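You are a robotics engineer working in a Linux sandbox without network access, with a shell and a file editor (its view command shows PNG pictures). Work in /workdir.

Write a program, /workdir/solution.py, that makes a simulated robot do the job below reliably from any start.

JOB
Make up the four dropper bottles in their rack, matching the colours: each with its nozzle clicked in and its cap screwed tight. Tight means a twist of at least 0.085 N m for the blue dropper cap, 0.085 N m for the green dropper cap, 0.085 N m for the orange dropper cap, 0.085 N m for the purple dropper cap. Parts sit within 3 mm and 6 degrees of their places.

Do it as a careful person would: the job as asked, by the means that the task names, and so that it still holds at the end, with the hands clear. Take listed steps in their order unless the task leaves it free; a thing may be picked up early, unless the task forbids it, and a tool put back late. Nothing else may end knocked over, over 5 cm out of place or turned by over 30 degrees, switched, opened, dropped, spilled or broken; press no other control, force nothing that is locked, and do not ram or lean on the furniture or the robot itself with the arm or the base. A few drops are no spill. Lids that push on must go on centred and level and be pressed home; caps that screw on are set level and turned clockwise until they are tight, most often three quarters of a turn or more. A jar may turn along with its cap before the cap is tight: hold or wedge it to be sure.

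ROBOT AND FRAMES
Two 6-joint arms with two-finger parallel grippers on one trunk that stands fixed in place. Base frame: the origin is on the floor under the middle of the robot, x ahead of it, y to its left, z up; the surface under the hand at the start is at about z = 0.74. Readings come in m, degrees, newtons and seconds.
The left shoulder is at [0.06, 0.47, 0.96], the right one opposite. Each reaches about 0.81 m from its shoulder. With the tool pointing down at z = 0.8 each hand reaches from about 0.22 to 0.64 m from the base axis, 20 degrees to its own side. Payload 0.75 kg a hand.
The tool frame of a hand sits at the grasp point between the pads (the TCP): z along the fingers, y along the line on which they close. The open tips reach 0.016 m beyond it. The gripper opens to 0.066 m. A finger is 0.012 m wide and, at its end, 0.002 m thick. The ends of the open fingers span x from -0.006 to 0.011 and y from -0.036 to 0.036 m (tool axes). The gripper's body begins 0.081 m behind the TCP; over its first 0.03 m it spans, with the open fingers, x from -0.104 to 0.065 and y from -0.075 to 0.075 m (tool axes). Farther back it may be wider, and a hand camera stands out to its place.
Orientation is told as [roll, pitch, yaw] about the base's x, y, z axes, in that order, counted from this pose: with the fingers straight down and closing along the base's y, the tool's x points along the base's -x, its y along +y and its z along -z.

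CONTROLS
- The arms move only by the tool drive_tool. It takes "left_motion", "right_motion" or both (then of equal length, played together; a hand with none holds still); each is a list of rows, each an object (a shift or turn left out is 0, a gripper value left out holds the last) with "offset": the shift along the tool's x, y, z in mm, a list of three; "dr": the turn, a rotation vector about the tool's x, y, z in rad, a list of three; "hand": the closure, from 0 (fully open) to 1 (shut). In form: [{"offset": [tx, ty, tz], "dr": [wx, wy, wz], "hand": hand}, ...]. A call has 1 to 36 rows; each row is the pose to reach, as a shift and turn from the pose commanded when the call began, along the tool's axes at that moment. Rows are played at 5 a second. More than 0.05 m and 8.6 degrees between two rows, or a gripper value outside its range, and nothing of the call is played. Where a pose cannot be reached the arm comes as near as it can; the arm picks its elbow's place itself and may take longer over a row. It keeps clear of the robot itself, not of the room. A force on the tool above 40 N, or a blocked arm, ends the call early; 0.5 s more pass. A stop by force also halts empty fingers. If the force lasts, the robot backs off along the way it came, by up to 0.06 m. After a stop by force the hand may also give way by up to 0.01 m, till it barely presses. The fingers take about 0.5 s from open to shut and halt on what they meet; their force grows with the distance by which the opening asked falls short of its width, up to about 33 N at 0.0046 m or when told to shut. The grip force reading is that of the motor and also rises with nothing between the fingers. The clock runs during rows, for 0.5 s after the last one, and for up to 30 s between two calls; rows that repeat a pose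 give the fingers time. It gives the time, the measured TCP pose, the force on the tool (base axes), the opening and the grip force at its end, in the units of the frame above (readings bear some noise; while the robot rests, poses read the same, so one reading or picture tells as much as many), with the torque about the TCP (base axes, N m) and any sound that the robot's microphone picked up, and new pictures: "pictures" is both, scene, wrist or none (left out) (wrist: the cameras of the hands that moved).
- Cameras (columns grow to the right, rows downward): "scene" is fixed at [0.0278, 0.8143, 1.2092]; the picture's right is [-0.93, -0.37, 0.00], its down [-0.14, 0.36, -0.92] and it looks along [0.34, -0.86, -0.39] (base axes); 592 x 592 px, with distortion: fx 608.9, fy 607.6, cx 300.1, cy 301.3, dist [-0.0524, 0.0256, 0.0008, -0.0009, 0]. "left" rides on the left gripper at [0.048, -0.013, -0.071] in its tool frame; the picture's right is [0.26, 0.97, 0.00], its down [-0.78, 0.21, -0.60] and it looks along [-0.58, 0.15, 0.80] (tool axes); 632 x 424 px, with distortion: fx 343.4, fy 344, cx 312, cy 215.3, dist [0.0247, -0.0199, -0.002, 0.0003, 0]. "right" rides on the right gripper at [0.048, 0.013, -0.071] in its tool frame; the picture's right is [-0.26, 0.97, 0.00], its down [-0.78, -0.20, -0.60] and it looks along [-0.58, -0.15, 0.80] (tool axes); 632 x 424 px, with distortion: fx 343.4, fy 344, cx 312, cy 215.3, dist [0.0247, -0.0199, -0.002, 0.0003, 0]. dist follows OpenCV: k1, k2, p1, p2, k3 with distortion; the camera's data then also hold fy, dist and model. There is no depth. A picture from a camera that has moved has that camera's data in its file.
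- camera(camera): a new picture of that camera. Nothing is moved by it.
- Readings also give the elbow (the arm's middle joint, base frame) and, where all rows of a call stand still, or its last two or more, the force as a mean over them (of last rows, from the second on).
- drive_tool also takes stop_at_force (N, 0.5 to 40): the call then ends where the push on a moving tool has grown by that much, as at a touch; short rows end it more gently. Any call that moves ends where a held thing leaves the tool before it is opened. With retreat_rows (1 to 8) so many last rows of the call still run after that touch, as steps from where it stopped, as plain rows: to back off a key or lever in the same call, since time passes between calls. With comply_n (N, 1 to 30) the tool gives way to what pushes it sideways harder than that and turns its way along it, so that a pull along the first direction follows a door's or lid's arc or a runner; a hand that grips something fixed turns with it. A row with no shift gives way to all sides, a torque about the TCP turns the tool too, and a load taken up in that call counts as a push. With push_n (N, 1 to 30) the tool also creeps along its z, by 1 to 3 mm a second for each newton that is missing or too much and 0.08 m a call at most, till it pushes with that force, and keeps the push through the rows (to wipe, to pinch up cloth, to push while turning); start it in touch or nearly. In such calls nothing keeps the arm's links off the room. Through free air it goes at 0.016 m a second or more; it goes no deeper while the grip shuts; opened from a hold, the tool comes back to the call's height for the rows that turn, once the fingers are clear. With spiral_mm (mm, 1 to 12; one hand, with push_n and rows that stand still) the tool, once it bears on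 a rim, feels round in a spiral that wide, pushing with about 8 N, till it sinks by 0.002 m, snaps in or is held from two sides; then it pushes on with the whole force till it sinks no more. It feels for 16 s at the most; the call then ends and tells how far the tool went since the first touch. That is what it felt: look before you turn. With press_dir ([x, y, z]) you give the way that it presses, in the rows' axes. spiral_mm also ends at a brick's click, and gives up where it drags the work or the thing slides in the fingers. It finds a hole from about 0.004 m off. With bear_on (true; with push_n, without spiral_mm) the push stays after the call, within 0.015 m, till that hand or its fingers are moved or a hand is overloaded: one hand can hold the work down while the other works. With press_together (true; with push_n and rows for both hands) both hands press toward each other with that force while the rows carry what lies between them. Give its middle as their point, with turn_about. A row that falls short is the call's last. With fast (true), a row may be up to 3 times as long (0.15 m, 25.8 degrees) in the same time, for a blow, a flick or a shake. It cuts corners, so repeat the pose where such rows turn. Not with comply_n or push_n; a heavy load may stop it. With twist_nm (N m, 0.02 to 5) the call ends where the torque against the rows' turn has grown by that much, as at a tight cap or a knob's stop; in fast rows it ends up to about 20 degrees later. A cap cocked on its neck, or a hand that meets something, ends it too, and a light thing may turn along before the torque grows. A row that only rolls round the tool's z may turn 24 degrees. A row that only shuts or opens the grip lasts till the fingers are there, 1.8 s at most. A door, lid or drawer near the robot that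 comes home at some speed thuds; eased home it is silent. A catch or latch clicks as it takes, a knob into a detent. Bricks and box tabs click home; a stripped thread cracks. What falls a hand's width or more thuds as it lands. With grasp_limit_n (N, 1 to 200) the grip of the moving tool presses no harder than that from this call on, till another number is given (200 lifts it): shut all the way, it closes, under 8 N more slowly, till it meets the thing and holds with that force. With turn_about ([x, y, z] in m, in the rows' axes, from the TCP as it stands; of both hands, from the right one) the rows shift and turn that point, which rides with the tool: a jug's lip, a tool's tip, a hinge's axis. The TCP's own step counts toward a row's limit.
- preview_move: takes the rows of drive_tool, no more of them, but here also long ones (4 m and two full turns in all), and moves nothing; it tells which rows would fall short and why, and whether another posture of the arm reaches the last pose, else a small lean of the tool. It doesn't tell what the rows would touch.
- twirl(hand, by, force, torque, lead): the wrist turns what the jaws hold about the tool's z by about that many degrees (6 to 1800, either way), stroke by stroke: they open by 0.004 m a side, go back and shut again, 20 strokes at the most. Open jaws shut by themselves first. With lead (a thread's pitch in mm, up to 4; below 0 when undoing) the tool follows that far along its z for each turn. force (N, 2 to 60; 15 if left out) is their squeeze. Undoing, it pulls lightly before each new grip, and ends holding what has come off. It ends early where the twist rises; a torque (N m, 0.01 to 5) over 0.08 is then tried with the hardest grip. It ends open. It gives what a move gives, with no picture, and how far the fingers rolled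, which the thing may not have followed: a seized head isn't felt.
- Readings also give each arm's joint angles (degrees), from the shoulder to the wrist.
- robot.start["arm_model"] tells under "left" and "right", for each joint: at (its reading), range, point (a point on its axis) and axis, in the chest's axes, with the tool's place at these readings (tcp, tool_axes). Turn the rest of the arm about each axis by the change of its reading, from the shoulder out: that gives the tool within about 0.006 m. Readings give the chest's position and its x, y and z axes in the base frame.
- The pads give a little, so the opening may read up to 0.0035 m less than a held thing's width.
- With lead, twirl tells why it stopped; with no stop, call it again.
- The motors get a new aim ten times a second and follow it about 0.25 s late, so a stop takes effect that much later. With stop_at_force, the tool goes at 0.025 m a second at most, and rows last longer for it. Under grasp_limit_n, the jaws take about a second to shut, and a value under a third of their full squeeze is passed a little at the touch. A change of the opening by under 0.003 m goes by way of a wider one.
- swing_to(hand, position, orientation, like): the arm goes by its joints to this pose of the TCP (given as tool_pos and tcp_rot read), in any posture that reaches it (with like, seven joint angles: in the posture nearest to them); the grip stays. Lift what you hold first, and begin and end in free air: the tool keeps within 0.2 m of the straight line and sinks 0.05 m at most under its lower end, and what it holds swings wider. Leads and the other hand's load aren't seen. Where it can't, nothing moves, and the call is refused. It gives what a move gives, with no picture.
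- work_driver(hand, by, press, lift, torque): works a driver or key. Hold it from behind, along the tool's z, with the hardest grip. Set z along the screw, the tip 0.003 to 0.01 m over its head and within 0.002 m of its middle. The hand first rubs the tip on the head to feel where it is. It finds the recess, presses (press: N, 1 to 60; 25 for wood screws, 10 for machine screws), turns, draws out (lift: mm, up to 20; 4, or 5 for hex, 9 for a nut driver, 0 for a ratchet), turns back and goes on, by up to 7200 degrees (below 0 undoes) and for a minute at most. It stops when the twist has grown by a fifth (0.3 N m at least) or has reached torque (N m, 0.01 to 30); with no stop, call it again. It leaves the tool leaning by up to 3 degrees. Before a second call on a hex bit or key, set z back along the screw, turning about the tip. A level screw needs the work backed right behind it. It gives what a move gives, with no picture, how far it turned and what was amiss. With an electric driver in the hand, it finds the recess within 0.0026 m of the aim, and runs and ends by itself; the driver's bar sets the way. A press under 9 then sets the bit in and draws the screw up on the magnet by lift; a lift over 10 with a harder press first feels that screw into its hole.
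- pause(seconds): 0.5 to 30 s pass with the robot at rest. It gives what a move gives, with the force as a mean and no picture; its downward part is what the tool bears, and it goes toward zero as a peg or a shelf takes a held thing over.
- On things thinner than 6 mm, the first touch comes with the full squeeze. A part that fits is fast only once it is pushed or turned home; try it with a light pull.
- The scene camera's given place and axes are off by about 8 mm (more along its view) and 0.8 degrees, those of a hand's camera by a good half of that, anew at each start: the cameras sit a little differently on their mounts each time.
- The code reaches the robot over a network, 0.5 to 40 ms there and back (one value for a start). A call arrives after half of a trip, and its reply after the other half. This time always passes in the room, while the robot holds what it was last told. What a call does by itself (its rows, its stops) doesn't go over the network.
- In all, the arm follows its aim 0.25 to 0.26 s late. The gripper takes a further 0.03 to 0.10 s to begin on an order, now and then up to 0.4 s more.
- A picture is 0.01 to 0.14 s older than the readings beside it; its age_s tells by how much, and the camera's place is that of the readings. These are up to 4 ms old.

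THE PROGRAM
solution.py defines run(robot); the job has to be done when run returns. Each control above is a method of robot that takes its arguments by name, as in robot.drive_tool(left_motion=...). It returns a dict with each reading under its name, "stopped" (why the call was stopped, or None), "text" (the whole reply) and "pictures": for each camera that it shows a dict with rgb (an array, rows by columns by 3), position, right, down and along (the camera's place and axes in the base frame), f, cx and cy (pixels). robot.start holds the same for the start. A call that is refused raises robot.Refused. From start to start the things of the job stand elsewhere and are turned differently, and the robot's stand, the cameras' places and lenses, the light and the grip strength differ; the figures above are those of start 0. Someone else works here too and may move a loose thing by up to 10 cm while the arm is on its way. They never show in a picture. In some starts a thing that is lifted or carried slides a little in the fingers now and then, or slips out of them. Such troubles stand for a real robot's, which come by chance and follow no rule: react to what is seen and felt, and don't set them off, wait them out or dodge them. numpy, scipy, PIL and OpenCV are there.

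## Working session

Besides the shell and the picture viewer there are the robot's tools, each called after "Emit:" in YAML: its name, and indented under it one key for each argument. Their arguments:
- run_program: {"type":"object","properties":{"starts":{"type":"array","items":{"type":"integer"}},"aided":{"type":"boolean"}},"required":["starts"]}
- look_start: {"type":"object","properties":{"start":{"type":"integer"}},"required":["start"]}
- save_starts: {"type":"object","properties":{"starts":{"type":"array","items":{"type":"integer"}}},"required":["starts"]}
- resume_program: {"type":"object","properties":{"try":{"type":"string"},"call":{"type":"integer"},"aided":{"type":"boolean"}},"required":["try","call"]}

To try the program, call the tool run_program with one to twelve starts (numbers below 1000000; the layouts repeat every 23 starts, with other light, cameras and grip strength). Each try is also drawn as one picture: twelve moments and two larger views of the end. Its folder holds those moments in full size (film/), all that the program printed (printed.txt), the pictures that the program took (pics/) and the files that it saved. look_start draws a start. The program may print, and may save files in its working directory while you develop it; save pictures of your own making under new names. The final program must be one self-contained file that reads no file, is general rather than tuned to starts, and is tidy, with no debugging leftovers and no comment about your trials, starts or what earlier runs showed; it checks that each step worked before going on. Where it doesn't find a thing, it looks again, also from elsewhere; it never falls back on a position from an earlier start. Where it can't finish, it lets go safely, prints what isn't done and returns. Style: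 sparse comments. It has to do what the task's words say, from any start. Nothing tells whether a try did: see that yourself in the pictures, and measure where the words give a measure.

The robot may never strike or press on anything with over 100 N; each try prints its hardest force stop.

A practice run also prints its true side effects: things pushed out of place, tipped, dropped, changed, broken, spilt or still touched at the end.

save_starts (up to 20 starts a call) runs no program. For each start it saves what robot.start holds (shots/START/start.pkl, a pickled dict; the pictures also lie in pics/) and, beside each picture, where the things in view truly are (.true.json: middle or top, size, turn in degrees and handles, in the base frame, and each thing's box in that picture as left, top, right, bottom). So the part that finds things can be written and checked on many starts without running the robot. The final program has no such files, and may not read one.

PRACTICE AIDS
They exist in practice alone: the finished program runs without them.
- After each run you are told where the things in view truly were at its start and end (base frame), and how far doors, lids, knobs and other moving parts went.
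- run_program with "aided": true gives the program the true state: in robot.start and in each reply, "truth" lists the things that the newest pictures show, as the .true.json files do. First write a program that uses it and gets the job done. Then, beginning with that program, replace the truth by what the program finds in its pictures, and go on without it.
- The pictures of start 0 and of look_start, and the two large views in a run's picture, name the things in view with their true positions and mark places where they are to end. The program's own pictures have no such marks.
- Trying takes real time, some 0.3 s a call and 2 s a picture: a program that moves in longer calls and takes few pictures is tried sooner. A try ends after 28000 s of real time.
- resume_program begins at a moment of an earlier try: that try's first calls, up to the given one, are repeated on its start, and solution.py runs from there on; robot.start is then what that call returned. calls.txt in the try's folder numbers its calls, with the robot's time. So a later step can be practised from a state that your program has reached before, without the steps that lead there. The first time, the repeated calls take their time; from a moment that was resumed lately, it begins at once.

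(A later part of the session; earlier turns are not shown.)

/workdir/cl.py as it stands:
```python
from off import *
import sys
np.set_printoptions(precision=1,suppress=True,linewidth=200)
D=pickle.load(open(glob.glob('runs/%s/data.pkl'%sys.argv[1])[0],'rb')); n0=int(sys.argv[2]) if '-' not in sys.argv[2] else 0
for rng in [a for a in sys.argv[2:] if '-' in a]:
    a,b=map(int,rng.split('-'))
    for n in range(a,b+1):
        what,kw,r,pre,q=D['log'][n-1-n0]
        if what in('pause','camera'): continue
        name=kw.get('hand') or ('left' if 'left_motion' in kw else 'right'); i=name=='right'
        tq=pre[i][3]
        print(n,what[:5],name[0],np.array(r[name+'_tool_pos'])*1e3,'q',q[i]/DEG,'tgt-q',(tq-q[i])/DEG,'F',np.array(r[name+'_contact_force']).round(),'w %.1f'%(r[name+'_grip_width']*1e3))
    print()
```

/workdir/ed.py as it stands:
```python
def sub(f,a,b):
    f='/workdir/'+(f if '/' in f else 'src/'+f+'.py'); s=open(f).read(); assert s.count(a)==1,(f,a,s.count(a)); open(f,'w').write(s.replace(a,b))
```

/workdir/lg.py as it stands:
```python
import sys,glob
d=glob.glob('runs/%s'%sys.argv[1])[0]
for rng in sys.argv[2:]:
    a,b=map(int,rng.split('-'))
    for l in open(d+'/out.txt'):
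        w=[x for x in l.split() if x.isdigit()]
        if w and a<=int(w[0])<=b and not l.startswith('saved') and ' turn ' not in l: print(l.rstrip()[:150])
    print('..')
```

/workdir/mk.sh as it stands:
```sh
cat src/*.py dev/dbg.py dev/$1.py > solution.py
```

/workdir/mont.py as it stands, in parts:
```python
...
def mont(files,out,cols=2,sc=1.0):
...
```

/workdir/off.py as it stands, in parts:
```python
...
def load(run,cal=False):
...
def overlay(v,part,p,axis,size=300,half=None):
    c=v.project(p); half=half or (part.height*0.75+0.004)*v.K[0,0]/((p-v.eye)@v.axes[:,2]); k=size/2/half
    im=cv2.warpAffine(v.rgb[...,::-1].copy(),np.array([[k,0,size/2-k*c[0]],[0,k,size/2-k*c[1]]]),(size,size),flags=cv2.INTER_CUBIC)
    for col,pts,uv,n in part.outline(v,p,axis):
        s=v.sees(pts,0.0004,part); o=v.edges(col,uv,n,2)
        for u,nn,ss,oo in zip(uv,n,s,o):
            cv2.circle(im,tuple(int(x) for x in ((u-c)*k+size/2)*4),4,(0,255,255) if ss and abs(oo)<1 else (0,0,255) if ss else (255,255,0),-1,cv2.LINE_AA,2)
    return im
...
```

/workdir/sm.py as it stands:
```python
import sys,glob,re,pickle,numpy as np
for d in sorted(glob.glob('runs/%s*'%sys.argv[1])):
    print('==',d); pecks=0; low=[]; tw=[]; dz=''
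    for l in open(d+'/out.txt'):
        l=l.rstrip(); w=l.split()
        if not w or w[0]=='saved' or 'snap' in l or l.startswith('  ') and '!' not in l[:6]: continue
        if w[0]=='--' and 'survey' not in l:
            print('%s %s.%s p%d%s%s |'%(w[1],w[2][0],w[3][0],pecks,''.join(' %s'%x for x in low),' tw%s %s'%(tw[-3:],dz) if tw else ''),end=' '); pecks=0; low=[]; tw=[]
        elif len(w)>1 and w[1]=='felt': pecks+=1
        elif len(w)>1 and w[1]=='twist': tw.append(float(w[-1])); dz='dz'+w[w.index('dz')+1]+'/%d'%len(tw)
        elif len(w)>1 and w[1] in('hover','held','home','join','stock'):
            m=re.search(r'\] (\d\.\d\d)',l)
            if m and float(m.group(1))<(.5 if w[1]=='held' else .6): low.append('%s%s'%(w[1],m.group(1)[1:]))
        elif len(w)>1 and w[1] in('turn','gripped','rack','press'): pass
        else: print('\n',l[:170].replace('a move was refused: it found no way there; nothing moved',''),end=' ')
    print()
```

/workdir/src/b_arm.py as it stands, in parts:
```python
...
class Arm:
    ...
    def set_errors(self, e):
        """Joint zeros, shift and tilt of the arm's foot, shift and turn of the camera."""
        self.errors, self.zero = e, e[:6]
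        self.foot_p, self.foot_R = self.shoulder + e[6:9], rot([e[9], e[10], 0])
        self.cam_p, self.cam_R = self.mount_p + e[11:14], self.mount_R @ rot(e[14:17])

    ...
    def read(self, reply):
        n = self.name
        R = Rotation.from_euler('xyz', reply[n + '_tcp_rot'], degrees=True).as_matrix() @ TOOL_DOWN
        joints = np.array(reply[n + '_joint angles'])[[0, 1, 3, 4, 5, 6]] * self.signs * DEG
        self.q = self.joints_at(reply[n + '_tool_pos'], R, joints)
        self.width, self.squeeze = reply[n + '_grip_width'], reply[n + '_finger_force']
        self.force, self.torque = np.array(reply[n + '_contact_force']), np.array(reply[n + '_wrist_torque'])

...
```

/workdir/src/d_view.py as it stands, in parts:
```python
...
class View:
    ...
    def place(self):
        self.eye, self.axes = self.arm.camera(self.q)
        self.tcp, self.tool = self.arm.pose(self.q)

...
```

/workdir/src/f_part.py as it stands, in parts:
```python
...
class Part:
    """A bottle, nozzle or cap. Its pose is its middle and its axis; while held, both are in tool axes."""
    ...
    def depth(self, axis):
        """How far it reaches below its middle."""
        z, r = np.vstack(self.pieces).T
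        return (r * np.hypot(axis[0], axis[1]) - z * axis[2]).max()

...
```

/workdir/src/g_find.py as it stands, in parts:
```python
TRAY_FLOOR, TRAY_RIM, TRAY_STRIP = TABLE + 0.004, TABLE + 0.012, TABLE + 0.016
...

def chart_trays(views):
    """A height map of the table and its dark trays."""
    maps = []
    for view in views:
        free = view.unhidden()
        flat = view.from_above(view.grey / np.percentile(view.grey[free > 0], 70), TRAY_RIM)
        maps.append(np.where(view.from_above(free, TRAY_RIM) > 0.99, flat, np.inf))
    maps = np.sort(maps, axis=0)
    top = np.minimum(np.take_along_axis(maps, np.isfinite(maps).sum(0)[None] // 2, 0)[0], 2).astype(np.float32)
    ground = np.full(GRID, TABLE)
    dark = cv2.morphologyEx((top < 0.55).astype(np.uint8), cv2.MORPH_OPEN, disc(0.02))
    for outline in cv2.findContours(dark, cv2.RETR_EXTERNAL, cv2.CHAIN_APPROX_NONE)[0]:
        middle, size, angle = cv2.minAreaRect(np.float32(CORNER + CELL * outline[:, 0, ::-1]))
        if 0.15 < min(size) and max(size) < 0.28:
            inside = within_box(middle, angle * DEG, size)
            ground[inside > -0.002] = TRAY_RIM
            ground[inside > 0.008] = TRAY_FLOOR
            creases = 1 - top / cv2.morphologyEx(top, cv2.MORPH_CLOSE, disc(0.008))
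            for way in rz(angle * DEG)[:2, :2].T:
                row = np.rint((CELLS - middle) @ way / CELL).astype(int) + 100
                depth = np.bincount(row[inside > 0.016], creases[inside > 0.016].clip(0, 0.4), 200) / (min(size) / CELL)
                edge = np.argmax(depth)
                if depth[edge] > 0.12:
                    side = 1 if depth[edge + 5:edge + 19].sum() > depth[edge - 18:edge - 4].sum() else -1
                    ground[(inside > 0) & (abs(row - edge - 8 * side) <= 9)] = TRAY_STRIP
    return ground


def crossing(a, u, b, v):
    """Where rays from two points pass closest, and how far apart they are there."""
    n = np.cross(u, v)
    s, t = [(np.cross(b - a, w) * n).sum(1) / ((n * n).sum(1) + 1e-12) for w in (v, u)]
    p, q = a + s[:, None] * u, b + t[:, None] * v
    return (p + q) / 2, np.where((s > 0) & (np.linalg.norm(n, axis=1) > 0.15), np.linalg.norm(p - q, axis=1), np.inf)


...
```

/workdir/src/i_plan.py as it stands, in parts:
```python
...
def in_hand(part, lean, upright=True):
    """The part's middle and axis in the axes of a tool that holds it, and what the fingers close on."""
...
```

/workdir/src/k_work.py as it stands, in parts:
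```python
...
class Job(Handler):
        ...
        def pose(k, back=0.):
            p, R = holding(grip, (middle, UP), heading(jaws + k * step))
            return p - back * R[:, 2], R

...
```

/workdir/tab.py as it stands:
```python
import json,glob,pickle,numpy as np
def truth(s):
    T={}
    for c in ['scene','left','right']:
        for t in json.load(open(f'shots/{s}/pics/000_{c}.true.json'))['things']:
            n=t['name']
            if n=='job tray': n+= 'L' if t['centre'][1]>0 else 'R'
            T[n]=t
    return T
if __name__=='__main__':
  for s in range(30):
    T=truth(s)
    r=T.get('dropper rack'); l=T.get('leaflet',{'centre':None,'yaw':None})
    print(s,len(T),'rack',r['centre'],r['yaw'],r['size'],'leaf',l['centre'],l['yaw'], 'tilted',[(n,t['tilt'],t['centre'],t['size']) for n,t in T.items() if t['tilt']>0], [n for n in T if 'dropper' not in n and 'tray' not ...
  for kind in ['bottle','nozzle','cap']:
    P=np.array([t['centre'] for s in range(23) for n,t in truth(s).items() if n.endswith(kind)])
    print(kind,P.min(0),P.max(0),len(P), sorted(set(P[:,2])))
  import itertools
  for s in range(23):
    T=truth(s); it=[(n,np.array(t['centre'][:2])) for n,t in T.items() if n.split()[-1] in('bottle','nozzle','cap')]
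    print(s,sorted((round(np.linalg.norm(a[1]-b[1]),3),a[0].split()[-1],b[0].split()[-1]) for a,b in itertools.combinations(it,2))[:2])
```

View /workdir/v/m.png

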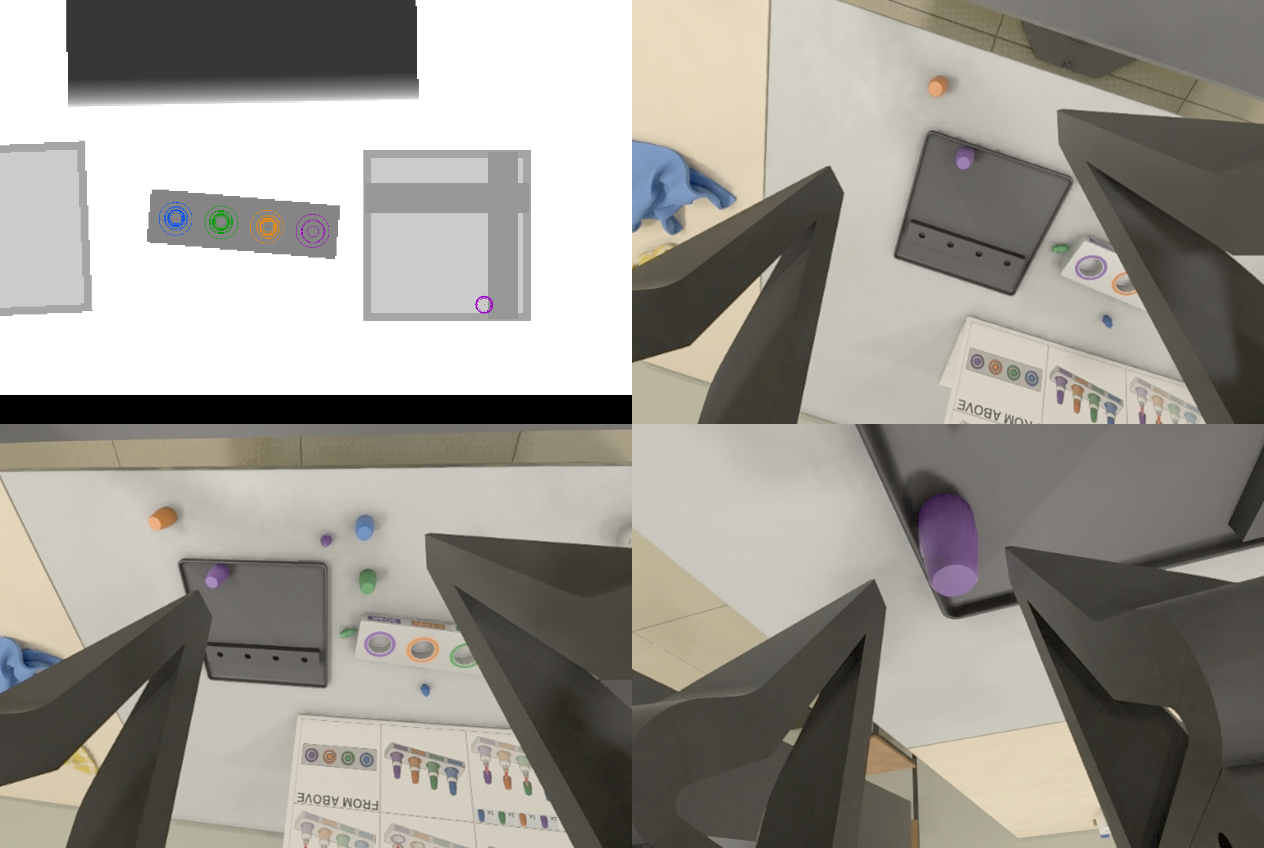

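```bash
cd /workdir; cat > t58.py <<'E'
from off import *
from mont import mont
import inspect
src=open('src/g_find.py').read(); a=src.index('def chart_trays'); b=src.index('def crossing')
f=src[a:b].replace("                if depth[edge] > 0.12:","                OUT.append('y%+.2f %s %.2f@%d'%(middle[1],'x' if abs(way[0])>.7 else 'y',depth[edge],(edge-100)*2*np.sign(way.sum())))\n                if depth[edge] > 0.12:").replace("    return ground","    return ground,top")
exec(f); ims=[]
for run in sorted(glob.glob('runs/03[3678]_*')):
    try: D,A,V=load(run)
    except Exception as e: continue
    sv=sorted(glob.glob(run+'/n*.pkl'),key=lambda f:int(f.split('/n')[-1][:-4]))
    if not sv or D['pics'][0][0]>20: continue
    S=pickle.load(open(sv[0],'rb')); V=[v for v in V if v.n<=S['n']]
    for a,d in zip(A,S['arms']): a.set_errors(d['errors'])
    for v in V: v.place()
    OUT=[]; g,top=chart_trays(V); print(run[5:],*OUT,sep=' | ')
    im=cv2.cvtColor((np.clip(top,0,1)**.6*255).astype(np.uint8),cv2.COLOR_GRAY2BGR); im[...,2][g==TRAY_STRIP]+=50; ims.append(im[40:260,130:650][::-1,::-1].copy())
mont(ims,'v/m.png',3)
E
python t58.py
```

```text
033_start0 | y+0.72 y 0.04@-16 | y+0.72 x 0.06@-44 | y-0.29 x 0.25@30 | y-0.29 y 0.12@88 | y+0.32 y 0.06@50 | y+0.32 x 0.08@-2
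033_start17 | y+0.73 x 0.02@-84 | y+0.73 y 0.03@-46 | y-0.22 y 0.08@86 | y-0.22 x 0.32@32 | y+0.36 x 0.05@-8 | y+0.36 y 0.06@-88
033_start21 | y+0.74 y 0.08@-58 | y+0.74 x 0.05@-92 | y-0.32 y 0.09@88 | y-0.32 x 0.34@34 | y+0.24 y 0.08@-88 | y+0.24 x 0.05@22
033_start8 | y+0.73 x 0.08@-90 | y+0.73 y 0.10@-58 | y+0.33 y 0.06@-88 | y+0.33 x 0.25@94 | y-0.22 y 0.15@90 | y-0.22 x 0.34@32
036_start20 | y-0.22 x 0.34@30 | y-0.22 y 0.09@86 | y+0.38 x 0.04@50 | y+0.38 y 0.04@8
036_start3 | y-0.22 x 0.34@32 | y-0.22 y 0.10@90 | y+0.38 y 0.05@-86 | y+0.38 x 0.05@-48
036_start6 | y+0.21 x 0.02@-46 | y+0.21 y 0.04@84 | y-0.32 y 0.08@84 | y-0.32 x 0.33@32
036_start8 | y+0.74 x 0.08@-92 | y+0.74 y 0.10@-60 | y+0.33 x 0.24@94 | y+0.33 y 0.06@8 | y-0.22 y 0.15@90 | y-0.22 x 0.34@32
037_start10 | y+0.74 y 0.08@-62 | y+0.74 x 0.05@-60 | y-0.22 y 0.08@84 | y-0.22 x 0.34@32 | y+0.37 x 0.05@70 | y+0.37 y 0.06@-86
037_start11 | y+0.40 x 0.02@34 | y+0.40 y 0.08@-88 | y-0.17 y 0.07@84 | y-0.17 x 0.34@32
037_start16 | y+0.71 x 0.02@-18 | y+0.71 y 0.02@-82 | y+0.28 y 0.05@-30 | y+0.28 x 0.05@-24 | y-0.29 x 0.29@32 | y-0.29 y 0.12@88
037_start2 | y+0.71 x 0.08@-58 | y+0.71 y 0.05@-66 | y-0.26 y 0.09@-24 | y-0.26 x 0.30@32 | y+0.29 y 0.07@-88 | y+0.29 x 0.03@88
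038_start11 | y+0.39 x 0.02@30 | y+0.39 y 0.08@-88 | y-0.17 y 0.14@-88 | y-0.17 x 0.34@30
038_start21 | y+0.74 y 0.07@-52 | y+0.74 x 0.05@-90 | y-0.32 y 0.14@90 | y-0.32 x 0.34@34 | y+0.24 y 0.08@-88 | y+0.24 x 0.05@22
038_start3 | y-0.22 x 0.34@32 | y-0.22 y 0.10@90 | y+0.38 y 0.05@-86 | y+0.38 x 0.05@-48
038_start5 | y+0.69 x 0.09@-102 | y+0.69 y 0.04@-112 | y-0.31 x 0.34@34 | y-0.31 y 0.08@84 | y+0.21 y 0.05@-42 | y+0.21 x 0.06@10
```

```bash
cd /workdir; python - <<'E'
from ed import sub
sub('g_find','''                edge = np.argmax(depth)
                if depth[edge] > 0.12:
''','''                edge = 65 + np.argmax(depth[65:135])
                if depth[edge] > 0.15:
''')
E
python t24.py 2>&1 | cut -c1-170; sh mk.sh g3
```

```text
0 6s  l0 l6 l18 l24r6 l24 l12 r18 r18 r0l6 r24 r18 r24 | l0 l12 r18 r6
1 8s  l12 l0 l0 l18 r45 r35 r35 r29 r24l24 r12l6 r35 r29 | l18 l6 l0 l0
2 10s  l24 l29 l-35 l6r12 r0l29 r45 r24 r12 r0l29 r0l29 r24 r12 | l29 l29 l35 r12
3 23s  l6 l18 l29 l0r45 r6l12 r6l24 r0l35 r45 r6l18 ? l29 r18r45 | l12 l24 l29 r45!
4 7s  l0 l6 l18 l0r18 l29! l24 l29 r35 r6l6 l6 r24 r24 | l0 l6 l18 r18
5 5s  l29 l18 l18 l12 r45 r40 r12 r24 l35 r35 r18 r6 | l29 l24 l18 r6
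6 11s  r35 r12 l0r0 r18 r6 r6 r0 r102r59r0 r6 r0 r0 r0 | r6 r0 r0 r0
7 6s  l0 l0 l18 l24 r40 r29 l24 l24 r35 l45 r29 r29 | l0 l0 l12 r29
8 15s  l0 l0 l12 l18 r18l12 r-102r59l12 l18 r24 r6l6 r29l6 r6l12 r29 | l0 l6 l12 r24
9 8s  l0 l0 l6 l0 l24 r24 l0 l24 r18 l0 r6l18 r0l6 | l0 l0 l0 l0
10 6s  l6 l18 l0r29 l0r35 r24 r24 l35 r29 r24 r29 r29 r29 | l6 l24 r29 r35
11 10s  l0 l0 l6 l18 l12 r-114r59r45 l6 r18 l0 l6 r29 r18 | l0 l0 l6 r18
12 8s  l0 l6 l0 l0 l12 l18 l35 l0 r0l0 r40l0 l0 r6l0 | l0 l0 l0 l0
13 10s  l6 l0 l0 l6 l0 r29l0 l0 l6 r12l6 r12l0 l18 l24 | l0 l0 l0 l6
14 11s  l0 l0 l0 l6 r40 r18l6 r0l6 r18l6 r35 l0 r29l0 l18 | l0 l0 l0 l12
15 7s  l40 l24 l6 l0 r18 l45 r18 r12 r18 r24 r24 r12 | r18 r18 l12 l0
16 12s  l0 l12 l18 l29 r35 r40 r45 r29l40 l29 r40 l24 r0l29 | l0 l12 l24 l29!
17 16s  move blue nozzle:l40 move green cap:r35 l0 l12 l18 l0r24 l6 l12 r35 r24 r135l59l6 l12 r0l18 r29 | l12 l12 l29 r29
18 7s  l0 l6 l6 l12 r29l0 l18 r35 l18 r0l6 l0 r29 r18 | l0 l0 l6 r24
19 7s  l18 l18 l12 l6 r0 r18 r29 r0l6 r0 r12 r29 r0l6 | r0 r18 l12 l6
20 16s  l0r35 r29 l35 l29 r40 r-102r59r18 r18 r0 r-135r62r45 l45 l35 r0 | r45 r29 r12 r6
21 12s  l29 l18 r24 l29r0 r-102r59l12 r24 r12 r6 r6l12 r24 r12 r6 | l12 l24 r12 r6
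22 9s  l6 l6 l18 l6r0 r35 r24 r12 r0 r0l18 r18 r12 l24r0 | l0 l12 r12 r0
```

Emit:
run_program:
  starts: [49,53,60,61,62,65]
  aided: true

```text
start 49: the program ran to its end; ended at 1424 s after 1242 calls; force stops 0; side effects: none; picture: runs/039_start49/film.png
truly, at the start (base frame, m): dropper rack middle [0.567, 0.083, 0.751], turned -62.0 degrees; blue dropper bottle middle [0.449, 0.2, 0.774], turned 176.0 degrees; green dropper bottle middle [0.356, 0.044, 0.774], turned 169.0 degrees; orange dropper bottle middle [0.653, 0.407, 0.774], turned 121.0 degrees; purple dropper bottle middle [0.429, 0.435, 0.778], turned 151.0 degrees; blue dropper nozzle middle [0.522, -0.331, 0.752], turned -97.0 degrees; blue dropper cap middle [0.394, -0.175, 0.758], turned 158.0 degrees; green dropper nozzle middle [0.461, -0.374, 0.752], turned 129.0 degrees; green dropper cap middle [0.51, -0.388, 0.758], turned -90.0 degrees; orange dropper nozzle middle [0.457, -0.241, 0.756], turned -101.0 degrees; orange dropper cap middle [0.43, 0.086, 0.758], turned -24.0 degrees; purple dropper nozzle middle [0.654, -0.209, 0.752], turned 138.0 degrees; purple dropper cap middle [0.606, -0.18, 0.762], turned -94.0 degrees; job tray middle [0.525, -0.223, 0.748], turned -90.0 degrees
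truly, at the end (base frame, m): dropper rack middle [0.568, 0.083, 0.751], turned -62.0 degrees; blue dropper bottle middle [0.53, 0.162, 0.78], turned 98.0 degrees; green dropper bottle middle [0.557, 0.11, 0.78], turned 102.0 degrees; orange dropper bottle middle [0.584, 0.059, 0.78], turned -59.0 degrees; purple dropper bottle middle [0.61, 0.007, 0.78], turned 116.0 degrees; blue dropper cap middle [0.53, 0.162, 0.821], turned 23.0 degrees; green dropper cap middle [0.557, 0.11, 0.82], turned 142.0 degrees; orange dropper cap middle [0.584, 0.059, 0.82], turned 87.0 degrees; purple dropper nozzle middle [0.782, -0.165, 0.747], turned 45.0 degrees; purple dropper cap middle [0.606, -0.18, 0.762], turned -94.0 degrees; job tray middle [0.489, 0.384, 0.746], turned -99.0 degrees
Trying again: the purple nozzle is not in the fingers.
Trying again: no way to take hold of a part.
Trying again: no way to take hold of a part.
Trying again: no way to take hold of a part.
Trying again: no way to take hold of a part.
Trying again: no way to take hold of a part.

start 53: the program ran to its end; ended at 1347 s after 1202 calls; force stops 0; side effects: none; picture: runs/039_start53/film.png
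truly, at the start (base frame, m): dropper rack middle [0.414, 0.062, 0.751], turned -40.0 degrees; blue dropper bottle middle [0.357, 0.235, 0.774], turned 56.0 degrees; green dropper bottle middle [0.423, 0.258, 0.774], turned -82.0 degrees; orange dropper bottle middle [0.573, 0.161, 0.774], turned 19.0 degrees; purple dropper bottle middle [0.603, 0.231, 0.774], turned 176.0 degrees; blue dropper nozzle middle [0.417, -0.319, 0.752], turned 60.0 degrees; blue dropper cap middle [0.477, -0.164, 0.762], turned -56.0 degrees; green dropper nozzle middle [0.502, -0.079, 0.756], turned -118.0 degrees; green dropper cap middle [0.567, 0.031, 0.758], turned 34.0 degrees; orange dropper nozzle middle [0.559, 0.103, 0.752], turned -62.0 degrees; orange dropper cap middle [0.509, -0.33, 0.758], turned 102.0 degrees; purple dropper nozzle middle [0.303, -0.067, 0.752], turned 69.0 degrees; purple dropper cap middle [0.314, -0.22, 0.758], turned 56.0 degrees; job tray middle [0.481, -0.168, 0.748], turned -90.0 degrees; job tray middle [0.474, 0.447, 0.746], turned -77.0 degrees
truly, at the end (base frame, m): dropper rack middle [0.414, 0.062, 0.751], turned -40.0 degrees; blue dropper bottle middle [0.348, 0.12, 0.78], turned -94.0 degrees; green dropper bottle middle [0.393, 0.083, 0.78], turned -147.0 degrees; orange dropper bottle middle [0.437, 0.045, 0.78], turned -80.0 degrees; purple dropper bottle middle [0.482, 0.009, 0.78], turned -4.0 degrees; blue dropper cap middle [0.348, 0.12, 0.82], turned 135.0 degrees; green dropper cap middle [0.393, 0.083, 0.82], turned -134.0 degrees; orange dropper cap middle [0.437, 0.045, 0.821], turned 12.0 degrees; purple dropper cap middle [0.482, 0.009, 0.82], turned -35.0 degrees; job tray middle [0.474, 0.447, 0.746], turned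 -77.0 degrees

start 60: the program ran to its end; ended at 1284 s after 1157 calls; force stops 0; side effects: none; picture: runs/039_start60/film.png
truly, at the start (base frame, m): dropper rack middle [0.435, 0.141, 0.751], turned 7.0 degrees; blue dropper bottle middle [0.311, 0.403, 0.774], turned -97.0 degrees; green dropper bottle middle [0.443, 0.235, 0.774], turned -78.0 degrees; orange dropper bottle middle [0.5, 0.575, 0.774], turned 34.0 degrees; purple dropper bottle middle [0.303, 0.303, 0.774], turned 143.0 degrees; blue dropper nozzle middle [0.407, -0.144, 0.756], turned -112.0 degrees; blue dropper cap middle [0.313, -0.3, 0.758], turned -24.0 degrees; green dropper nozzle middle [0.608, -0.271, 0.752], turned -146.0 degrees; green dropper cap middle [0.323, 0.044, 0.758], turned 145.0 degrees; orange dropper cap middle [0.527, -0.027, 0.758], turned -149.0 degrees; purple dropper nozzle middle [0.606, -0.234, 0.752], turned 18.0 degrees; purple dropper cap middle [0.528, 0.048, 0.758], turned -57.0 degrees; job tray middle [0.474, 0.4, 0.746], turned -86.0 degrees; job tray middle [0.475, -0.173, 0.748], turned -90.0 degrees; leaflet middle [0.724, 0.168, 0.873], turned -91.0 degrees
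truly, at the end (base frame, m): dropper rack middle [0.436, 0.141, 0.751], turned 7.0 degrees; blue dropper bottle middle [0.349, 0.132, 0.78], turned 134.0 degrees; green dropper bottle middle [0.407, 0.139, 0.78], turned -124.0 degrees; orange dropper bottle middle [0.464, 0.146, 0.78], turned -109.0 degrees; purple dropper bottle middle [0.522, 0.154, 0.78], turned 60.0 degrees; blue dropper cap middle [0.349, 0.132, 0.82], turned 16.0 degrees; green dropper cap middle [0.407, 0.139, 0.82], turned 35.0 degrees; orange dropper cap middle [0.464, 0.146, 0.821], turned 64.0 degrees; purple dropper cap middle [0.522, 0.154, 0.82], turned 137.0 degrees; job tray middle [0.474, 0.4, 0.746], turned -86.0 degrees

start 61: the program ran to its end; ended at 1276 s after 1119 calls; force stops 0; side effects: none; picture: runs/039_start61/film.png
truly, at the start (base frame, m): dropper rack middle [0.418, -0.005, 0.751], turned 147.0 degrees; blue dropper bottle middle [0.413, 0.395, 0.778], turned 92.0 degrees; green dropper bottle middle [0.335, 0.144, 0.774], turned 131.0 degrees; orange dropper bottle middle [0.338, 0.337, 0.774], turned -174.0 degrees; purple dropper bottle middle [0.454, 0.271, 0.778], turned -131.0 degrees; blue dropper nozzle middle [0.425, -0.283, 0.756], turned 101.0 degrees; blue dropper cap middle [0.598, -0.419, 0.758], turned -142.0 degrees; green dropper nozzle middle [0.569, -0.012, 0.752], turned 54.0 degrees; green dropper cap middle [0.641, -0.227, 0.758], turned 92.0 degrees; orange dropper nozzle middle [0.6, -0.199, 0.752], turned -85.0 degrees; orange dropper cap middle [0.588, -0.156, 0.758], turned -52.0 degrees; purple dropper nozzle middle [0.362, -0.298, 0.752], turned 146.0 degrees; purple dropper cap middle [0.447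, -0.462, 0.758], turned -58.0 degrees; job tray middle [0.475, -0.273, 0.748], turned -90.0 degrees
truly, at the end (base frame, m): dropper rack middle [0.419, -0.005, 0.751], turned 147.0 degrees; blue dropper bottle middle [0.49, -0.055, 0.78], turned -7.0 degrees; green dropper bottle middle [0.441, -0.023, 0.78], turned -157.0 degrees; orange dropper bottle middle [0.393, 0.009, 0.78], turned -58.0 degrees; purple dropper bottle middle [0.346, 0.041, 0.78], turned 133.0 degrees; blue dropper cap middle [0.49, -0.055, 0.82], turned 92.0 degrees; green dropper cap middle [0.441, -0.023, 0.82], turned -90.0 degrees; orange dropper cap middle [0.393, 0.009, 0.82], turned 28.0 degrees; purple dropper cap middle [0.346, 0.041, 0.82], turned 9.0 degrees; job tray middle [0.471, 0.327, 0.746], turned -116.0 degrees

start 62: the program ran to its end; ended at 1539 s after 1370 calls; force stops 0; side effects: none; picture: runs/039_start62/film.png
truly, at the start (base frame, m): dropper rack middle [0.501, 0.058, 0.751], turned -14.0 degrees; blue dropper bottle middle [0.324, 0.432, 0.774], turned -166.0 degrees; green dropper bottle middle [0.318, 0.32, 0.774], turned 84.0 degrees; orange dropper bottle middle [0.498, 0.265, 0.778], turned -88.0 degrees; purple dropper bottle middle [0.352, 0.172, 0.774], turned 94.0 degrees; blue dropper nozzle middle [0.386, -0.158, 0.752], turned -141.0 degrees; blue dropper cap middle [0.347, -0.114, 0.758], turned 65.0 degrees; green dropper nozzle middle [0.6, -0.227, 0.752], turned -178.0 degrees; green dropper cap middle [0.506, -0.101, 0.758], turned 47.0 degrees; orange dropper nozzle middle [0.437, -0.118, 0.752], turned 12.0 degrees; orange dropper cap middle [0.343, 0.024, 0.758], turned -57.0 degrees; purple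 dropper nozzle middle [0.538, -0.032, 0.752], turned -78.0 degrees; purple dropper cap middle [0.577, -0.321, 0.758], turned 178.0 degrees; job tray middle [0.506, 0.278, 0.746], turned -94.0 degrees; job tray middle [0.422, -0.295, 0.748], turned -84.0 degrees
truly, at the end (base frame, m): dropper rack middle [0.501, 0.058, 0.751], turned -14.0 degrees; blue dropper bottle middle [0.418, 0.082, 0.78], turned 102.0 degrees; green dropper bottle middle [0.473, 0.067, 0.78], turned -131.0 degrees; orange dropper bottle middle [0.531, 0.052, 0.78], turned 62.0 degrees; purple dropper bottle middle [0.587, 0.038, 0.78], turned -115.0 degrees; blue dropper cap middle [0.418, 0.082, 0.82], turned -53.0 degrees; green dropper cap middle [0.473, 0.067, 0.82], turned -8.0 degrees; orange dropper cap middle [0.531, 0.052, 0.82], turned 52.0 degrees; purple dropper cap middle [0.587, 0.038, 0.82], turned -104.0 degrees; job tray middle [0.422, -0.295, 0.748], turned -84.0 degrees
Trying again: no room to put down the orange nozzle.
Trying again: the orange bottle is not where it was.
Trying again: the orange bottle is not where it was.

start 65: the program ran to its end; ended at 1345 s after 1182 calls; force stops 0; side effects: none; picture: runs/039_start65/film.png
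truly, at the start (base frame, m): dropper rack middle [0.433, 0.029, 0.751], turned 58.0 degrees; blue dropper bottle middle [0.568, 0.386, 0.774], turned 169.0 degrees; green dropper bottle middle [0.552, 0.255, 0.774], turned 139.0 degrees; orange dropper bottle middle [0.389, 0.182, 0.774], turned -71.0 degrees; purple dropper bottle middle [0.321, 0.183, 0.774], turned 98.0 degrees; blue dropper nozzle middle [0.309, -0.083, 0.752], turned 38.0 degrees; blue dropper cap middle [0.436, -0.133, 0.758], turned -152.0 degrees; green dropper nozzle middle [0.39, -0.325, 0.756], turned -151.0 degrees; green dropper cap middle [0.358, -0.124, 0.758], turned -101.0 degrees; orange dropper nozzle middle [0.273, -0.206, 0.752], turned -124.0 degrees; orange dropper cap middle [0.488, -0.119, 0.758], turned 101.0 degrees; purple dropper nozzle middle [0.294, -0.32, 0.752], turned 79.0 degrees; purple dropper cap middle [0.369, -0.417, 0.758], turned -74.0 degrees; job tray middle [0.425, -0.273, 0.748], turned -90.0 degrees; job tray middle [0.423, 0.333, 0.746], turned -90.0 degrees; leaflet middle [0.682, -0.045, 0.873], turned -98.0 degrees
truly, at the end (base frame, m): dropper rack middle [0.433, 0.029, 0.751], turned 58.0 degrees; blue dropper bottle middle [0.385, -0.045, 0.78], turned 42.0 degrees; green dropper bottle middle [0.416, 0.005, 0.78], turned -35.0 degrees; orange dropper bottle middle [0.447, 0.055, 0.78], turned 46.0 degrees; purple dropper bottle middle [0.477, 0.105, 0.78], turned -63.0 degrees; blue dropper cap middle [0.385, -0.045, 0.82], turned 42.0 degrees; green dropper cap middle [0.416, 0.005, 0.82], turned 42.0 degrees; orange dropper cap middle [0.447, 0.055, 0.821], turned 123.0 degrees; purple dropper cap middle [0.477, 0.105, 0.821],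 turned 59.0 degrees; job tray middle [0.423, 0.333, 0.746], turned -90.0 degrees
```

```bash
cd /workdir; python sm.py 039 | cut -c1-520
```

```text
== runs/039_start49

 -- 111 survey rms 0.23 lost [] err [] odd [] 180 p.b p4 | 223 o.b p2 | 255 g.b p1 | 286 b.b p1 | 313 b.n p0 | 345 b.n p1 | 375 g.n p0 | 412 g.n p1 | 440 o.n p0 | 476 o.n p1 | 
 487 FAULT Fault the purple nozzle is not in the fingers @ check_grip < close_on < pick < fetch < attempt 508 p.n p0 | 514 p.n p0 hover.00 | 
 545 FAULT Fault no way to take hold of a part @ fetch < attempt 562 p.n p0 stock.00 stock.00 stock.00 stock.00 | 588 b.c p0 | 647 b.c p1 | 681 g.c p0 | 755 g.c p1 | 875 o.c p1 | 980 o.b p1 join.55 tw[0.2, 0.22, 0.16] dz40/19 | 1066 g.b p1 tw[0.16, 0.26, 0.18] dz41/11 | 1154 b.b p1 tw[0.16, 0.2, 0.21] dz41/13 | 
 1154 FAULT Fault no way to take hold of a part @ fetch < attempt 1174 p.n p0 | 
 1174 FAULT Fault no way to take hold of a part @ fetch < attempt 1191 p.n p0 | 
 1191 FAULT Fault no way to take hold of a part @ fetch < attempt 1208 p.n p0 | 
 1208 FAULT Fault no way to take hold of a part @ fetch < attempt 1225 p.n p0 | 
 UNDONE ['the purple nozzle is not clicked in', 'the purple cap is not screwed tight'] 
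 calls 1242 pics 131 clock 1424 real 1948 cpu 97 
== runs/039_start53

 -- 113 survey rms 0.21 lost [] err [] odd [] 138 g.c p0 | 183 p.b p2 | 219 o.b p1 | 252 g.b p1 | 283 b.b p1 | 319 b.n p1 | 345 g.n p1 | 378 p.n p1 | 407 o.n p1 | 503 b.c p2 | 578 o.c p1 | 669 p.c p2 | 750 g.c p2 | 857 p.b p1 tw[0.2, 0.22, 0.17] dz40/22 | 965 o.b p1 tw[0.16, 0.16, 0.18] dz40/12 | 1071 g.b p2 tw[0.16, 0.16, 0.2] dz41/8 | 1184 b.b p1 tw[0.11, 0.24, 0.24] dz41/20 | 
 UNDONE [] 
 calls 1202 pics 102 clock 1347 real 2032 cpu 36 
== runs/039_start60

 -- 117 survey rms 0.21 lost [] err [('orange bottle', array([-6.3,  3.6,  0. ]))] odd [] 150 p.b p1 | 180 o.b p1 | 215 g.b p1 | 247 b.b p1 | 274 p.n p0 | 308 p.n p1 | 341 o.n p0 | 377 o.n p1 | 402 g.n p0 | 434 b.n p1 | 471 g.n p1 | 505 o.c p0 | 578 b.c p1 | 640 p.c p1 | 693 o.c p1 | 764 g.c p3 held.36 | 862 p.b p1 tw[0.15, 0.21, 0.29] dz40/12 | 960 o.b p1 tw[0.15, 0.2, 0.18] dz40/13 | 1043 g.b p1 tw[0.18, 0.22, 0.3] dz41/7 | 1139 b.b p1 tw[0.19, 0.18, 0.26] dz40/17 | 
 UNDONE [] 
 calls 1157 pics 108 clock 1284 real 1887 cpu 40 
== runs/039_start61

 -- 115 survey rms 0.25 lost [] err [] odd [] 
    !! 126 swing_to Refusal('') 154 b.b p1 | 188 g.b p1 | 225 o.b p1 | 263 p.b p1 | 296 b.n p1 | 334 g.n p1 | 367 p.n p1 held.47 | 403 o.n p1 | 465 b.c p1 | 523 g.c p1 | 599 p.c p1 | 703 o.c p1 | 797 b.b p1 tw[0.19, 0.19, 0.22] dz41/13 | 899 g.b p1 tw[0.17, 0.19, 0.29] dz40/16 | 1011 o.b p1 tw[0.22, 0.28, 0.2] dz41/29 | 1098 p.b p1 tw[0.2, 0.17, 0.21] dz40/11 | 
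 UNDONE [] 
 calls 1118 pics 100 clock 1276 real 1929 cpu 35 
== runs/039_start62

 -- 113 survey rms 0.24 lost [] err [] odd [] 149 p.b p1 | 178 o.b p1 | 212 g.b p1 | 246 b.b p1 | 273 p.n p0 | 313 p.n p1 | 
    !! 326 swing_to Refusal('') 
 332 FAULT Fault no room to put down the orange nozzle @ viewpoint < bring < approach < insert < seat_nozzle 373 o.n p0 | 407 o.n p1 | 435 g.n p1 | 464 b.n p1 | 492 p.c p0 | 605 p.c p1 held.37 home.59 | 687 g.c p6 held.39 | 744 b.c p1 | 831 o.c p1 | 956 p.b p1 home.49 tw[0.22, 0.16, 0.3] dz40/34 | 
 960 FAULT Fault the orange bottle is not where it was @ pick < fetch < attempt 980 o.b p0 hover.54 stock.52 | 
 984 FAULT Fault the orange bottle is not where it was @ pick < fetch < attempt 1004 o.b p0 hover.54 stock.52 | 1157 g.b p1 hover.57 held.49 tw[0.17, 0.21, 0.19] dz41/57 | 1239 b.b p1 tw[0.18, 0.21, 0.17] dz40/8 | 1352 o.b p1 tw[0.17, 0.18, 0.24] dz40/24 | 
 UNDONE [] 
 calls 1369 pics 122 clock 1539 real 2301 cpu 50 
== runs/039_start65

 -- 113 survey rms 0.30 lost [] err [('blue bottle', array([6.9, 4.4, 0. ])), ('green bottle', array([7.5, 5. , 0. ])), ('orange bottle', array([7.9, 4. , 0.1])), ('purple 149 b.b p1 | 181 g.b p1 | 212 o.b p1 | 249 p.b p1 | 276 p.n p0 | 310 p.n p1 held.48 | 345 o.n p1 | 377 g.n p1 | 409 b.n p1 | 442 p.c p0 held.46 | 509 p.c p1 | 600 o.c p1 | 672 g.c p1 | 735 b.c p2 | 846 g.b p1 tw[0.12, 0.2, 0.19] dz41/19 | 964 o.b p1 tw[0.15, 0.2, 0.25] dz41/28 | 1069 p.b p1 tw[0.15, 0.2, 0.16] dz40/19 | 1162 b.b p1 tw[0.14, 0.18,
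 UNDONE [] 
 calls 1182 pics 104 clock 1345 real 1992 cpu 40 
```

```bash
cd /workdir; python lg.py 039_start49 477-546; python cl.py 039_start49 477-489; python lg.py 039_start62 314-335 493-690 955-1030 | grep -v " twist "; python - <<'E'
import pickle,glob,numpy as np
np.set_printoptions(precision=1,suppress=True)
for r in sorted(glob.glob('/workdir/runs/03[6789]_*')):
    print(r[14:],*[l.split('loc')[1].replace('lean','').replace('F','').replace(' ','')[:-1].split('w')[1][:4].rstrip('-') +'@'+l.split('lean ')[1].split('/')[0] for l in open(r+'/out.txt') if 'gripped' in l and 'nozzle' in l])
E
```

```text
482 hover purple nozzle [ 652.9 -210.   752.1] 0.87 err [-1.1 -1.   0.1] t0 y138
487 FAULT Fault the purple nozzle is not in the fingers @ check_grip < close_on < pick < fetch < attempt
508 stock blue bottle [526.5 159.4 779.7] 0.76 err [-2.5 -1.6 -0.3] t0 y177
508 stock green bottle [553.8 107.8 779.7] 0.74 err [-2.2 -2.2 -0.3] t0 y-174
508 stock orange bottle [582.   56.5 779.8] 0.80 err [-2.  -2.5 -0.2] t0 y62
508 stock purple bottle [608.4   5.1 779.7] 0.70 err [-1.6 -1.9 -0.3] t0 y116
-- 508 purple nozzle clock 0 real 657
514 hover purple nozzle [ 652.9 -210.   752.1] 0.00 err [-129.1  -45.     5.1] t101 y45
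-- 514 purple nozzle clock 0 real 667
531 stock purple nozzle [608.1   4.9 823.5] 0.00 err [-173.9  169.9   76.5] t101 y45
531 stock purple nozzle [608.1   4.9 823.5] 0.00 err [-173.9  169.9   76.5] t101 y45
545 stock purple nozzle [608.1   4.9 823.5] 0.00 err [-173.9  169.9   76.5] t101 y45
545 stock purple nozzle [608.1   4.9 823.5] 0.00 err [-173.9  169.9   76.5] t101 y45
545 FAULT Fault no way to take hold of a part @ fetch < attempt
..
477 swing l [ 513.2  379.1 1016.2] q [-12.2   8.1  90.1   2.3  63.1   0.9] tgt-q [-0.2  0.1 -0.1  0.1  0.   0.2] F [13. -3.  2.] w 22.5
478 swing l [ 288.6  531.3 1084.1] q [ 15.  -25.2 110.1   0.   91.8  -0.3] tgt-q [ 0.   0.2 -0.1 -0.   0.2  0.3] F [8. 2. 4.] w 22.5
479 swing r [ 514.6 -384.5  989.6] q [ -0.8  11.   95.1  31.3  61.7 -44.4] tgt-q [-0.  -0.   0.1 -0.1 -0.2  0.2] F [-10.   0.  -1.] w 23.3
480 swing r [ 630.  -238.4  797.4] q [ 13.6  47.3  79.9  63.   30.8 -88.5] tgt-q [-0.1 -0.  -0.  -0.4 -0.1  0.4] F [-12.  -2.   5.] w 23.3
483 drive r [ 644.7 -222.1  775.1] q [ 15.   53.1  72.9  61.   30.4 -85.3] tgt-q [ 0.1 -0.1 -0.  -0.3 -0.3  0.4] F [-12.  -4.   6.] w 23.3
484 drive r [ 650.3 -215.2  766.6] q [ 15.8  55.2  70.2  59.3  29.5 -82.9] tgt-q [-0.1  0.  -0.1  0.6  0.4 -0.6] F [-11.  -5.   5.] w 23.3
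485 drive r [ 651.7 -214.3  765.4] q [ 15.8  55.6  69.7  59.5  29.5 -83.2] tgt-q [-0.   0.  -0.   0.2  0.4 -0.1] F [-12.  -4.   5.] w 23.3
486 drive r [ 650.4 -213.9  765.1] q [ 15.9  55.6  69.8  59.   29.7 -82.4] tgt-q [-0.1  0.1 -0.1  0.8  0.3 -0.9] F [-4.  0. -0.] w 23.3
487 drive r [ 650.2 -213.1  765.9] q [ 15.9  55.5  69.8  59.4  29.8 -83.1] tgt-q [-0.   0.  -0.  -0.4 -0.1  0.7] F [ 2.  0. -1.] w 0.1
488 drive r [ 649.8 -212.8  766. ] q [ 15.9  55.5  69.7  59.3  30.1 -83.2] tgt-q [ 0.  -0.   0.1  0.  -0.3  0. ] F [-7. -1. -1.] w 0.1
489 drive r [ 649.9 -213.3  765.7] q [ 15.9  55.5  69.8  59.2  29.9 -83. ] tgt-q [ 0.  -0.   0.   0.2 -0.1 -0.2] F [-0.  1. -0.] w 22.9

320 hover orange nozzle [ 439.3 -117.3  751.9] 0.92 err [ 2.3  0.7 -0.1] t0 y12
325 gripped orange nozzle  0.0  r loc [ 5.5 -0.  15.1] lean 44/-0 w 9.9 F 1
   !! 326 swing_to Refusal('a move was refused: it found no way there; nothing moved')
332 held orange nozzle [533.   56.6 844.6] 0.67 err [-0.   1.6 -0.4] t21 y-8 r loc [ 2.4  0.  16.7] lean 26/4 w 9.8 F 3
332 FAULT Fault no room to put down the orange nozzle @ viewpoint < bring < approach < insert < seat_nozzle
..
500 hover purple cap [398.3 -62.9 758.5] 0.90 err [1.3 0.1 0.5] t0 y-147
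505 gripped purple cap  0.0  l loc [-4.  -0.   4.8] lean 35/0 w 20.5 F -0
509 held purple cap [587.4  38.9 868.5] 0.37 err [1.4 0.9 0.5] t0 y-144 l loc [-3.7  0.4  4. ] lean 33/-1 w 20.5 F 1
509 home purple bottle [587.3  38.7 780.3] 0.92 err [0.3 0.7 0.3] t0 y115
527 felt purple cap [588.   38.9 823.9] 2.6 err [ 2.   0.9 -0.1] t1 y-145 rel [-1.  0.] bt1 F 8
605 home purple bottle [585.7  40.5 782.9] 0.59 err [-1.3  2.5  2.9] t0 y-127
-- 605 purple cap clock 0 real 895
611 hover green cap [508.6 -99.1 758.2] 0.91 err [2.6 1.9 0.2] t0 y47
616 gripped green cap  0.0  r loc [-2.5  0.   5.6] lean 40/-0 w 20.9 F 0
621 held green cap [444.6  94.6 858.8] 0.39 err [ 3.6  3.6 -2.2] t0 y89 r loc [-3.6 -0.4  8.1] lean 43/1 w 20.9 F 4
621 home green bottle [474.6  67.4 779.7] 0.85 err [ 0.6  0.4 -0.3] t0 y-124
630 felt green cap [473.7  66.6 832.1] 11.4 err [ 2.7  3.6 -1.9] t4 y89 rel [-2. -3.] bt1 F 6
642 felt green cap [474.6  67.6 831.7] 11.0 err [ 2.6  3.6 -1.3] t3 y89 rel [-2. -3.] bt0 F 8
650 felt green cap [473.7  64.9 832.1] 11.4 err [ 2.7  2.9 -1.9] t4 y89 rel [-2. -2.] bt2 F 6
659 felt green cap [475.7  67.  831.3] 10.6 err [ 2.7  3.  -1.7] t3 y89 rel [-1. -3.] bt0 F 6
671 felt green cap [473.8  66.9 832. ] 11.3 err [ 2.8  3.9 -1. ] t3 y89 rel [-2. -3.] bt1 F 6
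682 felt green cap [476.6  69.3 822.7] 2.1 err [ 2.6  3.3 -1.3] t2 y90 rel [0. 0.] bt1 F 7
687 home green bottle [471.   65.2 784.5] 0.64 err [-3.  -2.8  4.5] t0 y-125
-- 687 green cap clock 0 real 1026
..
956 home purple bottle [588.   39.  779.6] 0.49 err [ 1.   1.  -0.4] t0 y-115
-- 956 purple bottle clock 0 real 1585
960 hover orange bottle [529.2  54.3 782.9] 0.54 err [-0.8  1.3  2.9] t0 y47
960 FAULT Fault the orange bottle is not where it was @ pick < fetch < attempt
980 stock blue bottle [418.6  81.5 780.4] 0.79 err [0.6 0.5 0.4] t0 y103
980 stock green bottle [473.9  68.6 782.4] 0.52 err [-0.1  0.6  2.4] t0 y-125
980 stock orange bottle [530.6  53.8 780.6] 0.77 err [0.6 0.8 0.6] t0 y47
980 stock purple bottle [587.9  39.  779.8] 0.73 err [ 0.9  1.  -0.2] t0 y-115
-- 980 orange bottle clock 0 real 1611
984 hover orange bottle [529.3  54.1 782.5] 0.54 err [-0.7  1.1  2.5] t0 y47
984 FAULT Fault the orange bottle is not where it was @ pick < fetch < attempt
1004 stock blue bottle [418.6  81.5 780.1] 0.80 err [0.6 0.5 0.1] t0 y103
1004 stock green bottle [474.   68.8 782.1] 0.52 err [-0.   0.8  2.1] t0 y-125
1004 stock orange bottle [530.7  53.8 780.3] 0.75 err [0.7 0.8 0.3] t0 y47
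1004 stock purple bottle [588.1  39.  779.5] 0.74 err [ 1.1  1.  -0.5] t0 y-115
-- 1004 orange bottle clock 0 real 1637
1008 hover green bottle [472.8  69.7 786.2] 0.57 err [-1.2  1.7  6.2] t0 y-125
1012 gripped green bottle  0.0  l loc [ 8.9  0.  45.4] lean 12/-0 w 21.0 F 1
1018 held green bottle [339.9 101.6 845.4] 0.49 err [-1.1  1.6  4.4] t1 y-134 l loc [ 8.2  0.4 47. ] lean 14/-0 w 21.0 F -0
1025 join green bottle [343.1 102.3 840.8] 0.84 err [ 2.1  3.3 -0.2] t1 y-134 l loc [ 8.4  3.3 51.6] lean 12/-2 w 21.0 F 1
..
036_start20 9.9@35 9.60@17 11.6@-115 13.2@60 10.1@18 9.9@0
036_start3 10.0@0 9.31@6 10.2@24 9.7@6 9.90@35 9.7@45 10.1@0 9.8@18
036_start6 9.7@-0 9.7@6 10.0@0 9.90@-0 10.0@-0 13.0@115 13.1@59 10.1@0
036_start8 9.90@18 10.0@11 12.9@90 13.2@-52 10.2@18 9.60@24 9.8@6
037_start10 9.50@30 9.80@29 9.71@24 9.8@29 11.2@-115 13.0@63
037_start11 10.0@18 10.1@6 9.9@-0
037_start16 9.80@24 9.5@40 9.60@40 9.9@40 10.1@35
037_start2 9.70@-0 13.2@90 12.9@60 9.90@45 9.9@29 9.8@24 10.2@12
038_start11 13.0@114 9.81@18 10.0@5 12.9@60 9.50@0 9.8@6
038_start21 12.1@-102 13.1@62 10.0@24 9.90@12 9.60@12 10.0@5
038_start3 10.0@18 9.8@12 10.0@6 9.70@24 9.6@-1 10.3@35 9.60@45
038_start5 9.70@45 10.2@40 9.50@12 9.9@28
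039_start49 10.0@18 9.60@12 9.80@6 9.51@24 9.5@0 9.8@34
039_start53 10.1@40 9.9@29 10.0@24 9.20@24
039_start60 10.0@18 10.0@6 9.9@-0 9.31@6 10.1@24 10.0@40 9.8@6
039_start61 10.1@18 9.60@45 9.61@12 9.40@19
039_start62 9.9@29 9.71@36 9.91@44 9.50@45 10.1@40 9.41@35
039_start65 9.90@0 10.0@6 9.80@35 9.70@18 9.80@6
```

```bash
cd /workdir; cat > t59.py <<'E'
from off import *
from mont import mont
ims=[]
for run,ns in (('039_start62',(509,621,960,956)),('039_start60',None),('039_start65',None),('038_start3',(693,)),('039_start49',(482,))):
    D,A,V=load('runs/'+run,True); byn={v.n:v for v in V}
    for n,what,name,p,axis,score,T in D['notes']:
        if name and n in byn and (n in ns and (score<.56 or what=='hover') if ns else what=='held' and score<.5):
            v=byn[n]; c,k=name.split(); part=Part(k,c,top=Part('cap',c) if k=='bottle' else None); v.rgb=((v.rgb/255.)**.6*255).astype(np.uint8)
            im=overlay(v,part,p,axis,380,None if k!='bottle' else 150); cv2.putText(im,'%s %d %s %.2f'%(run[4:],n,what,score),(3,14),0,.5,(0,255,0),1); ims.append(im)
            if n==482:
                arm=A[1]; q=D['log'][485][4][1]; tp,R=arm.pose(q); print('R',R,'nozzle in tool',(p-tp)@R*1e3,'axis',axis@R); q=D['log'][486][4][1]; tp,R=arm.pose(q); print((p-tp)@R*1e3,in_hand(part,45).p*1e3)
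mont(ims,'v/m.png',4)
E
python t59.py
```

```text
R [[-0.42 -0.8   0.42]
 [-0.57  0.6   0.56]
 [-0.7  -0.   -0.71]] nozzle in tool [ 4.17 -0.25 15.  ] axis [-0.7  -0.   -0.71]
[ 5.17 -0.89 15.18] [ 5.08  0.   15.08]
```

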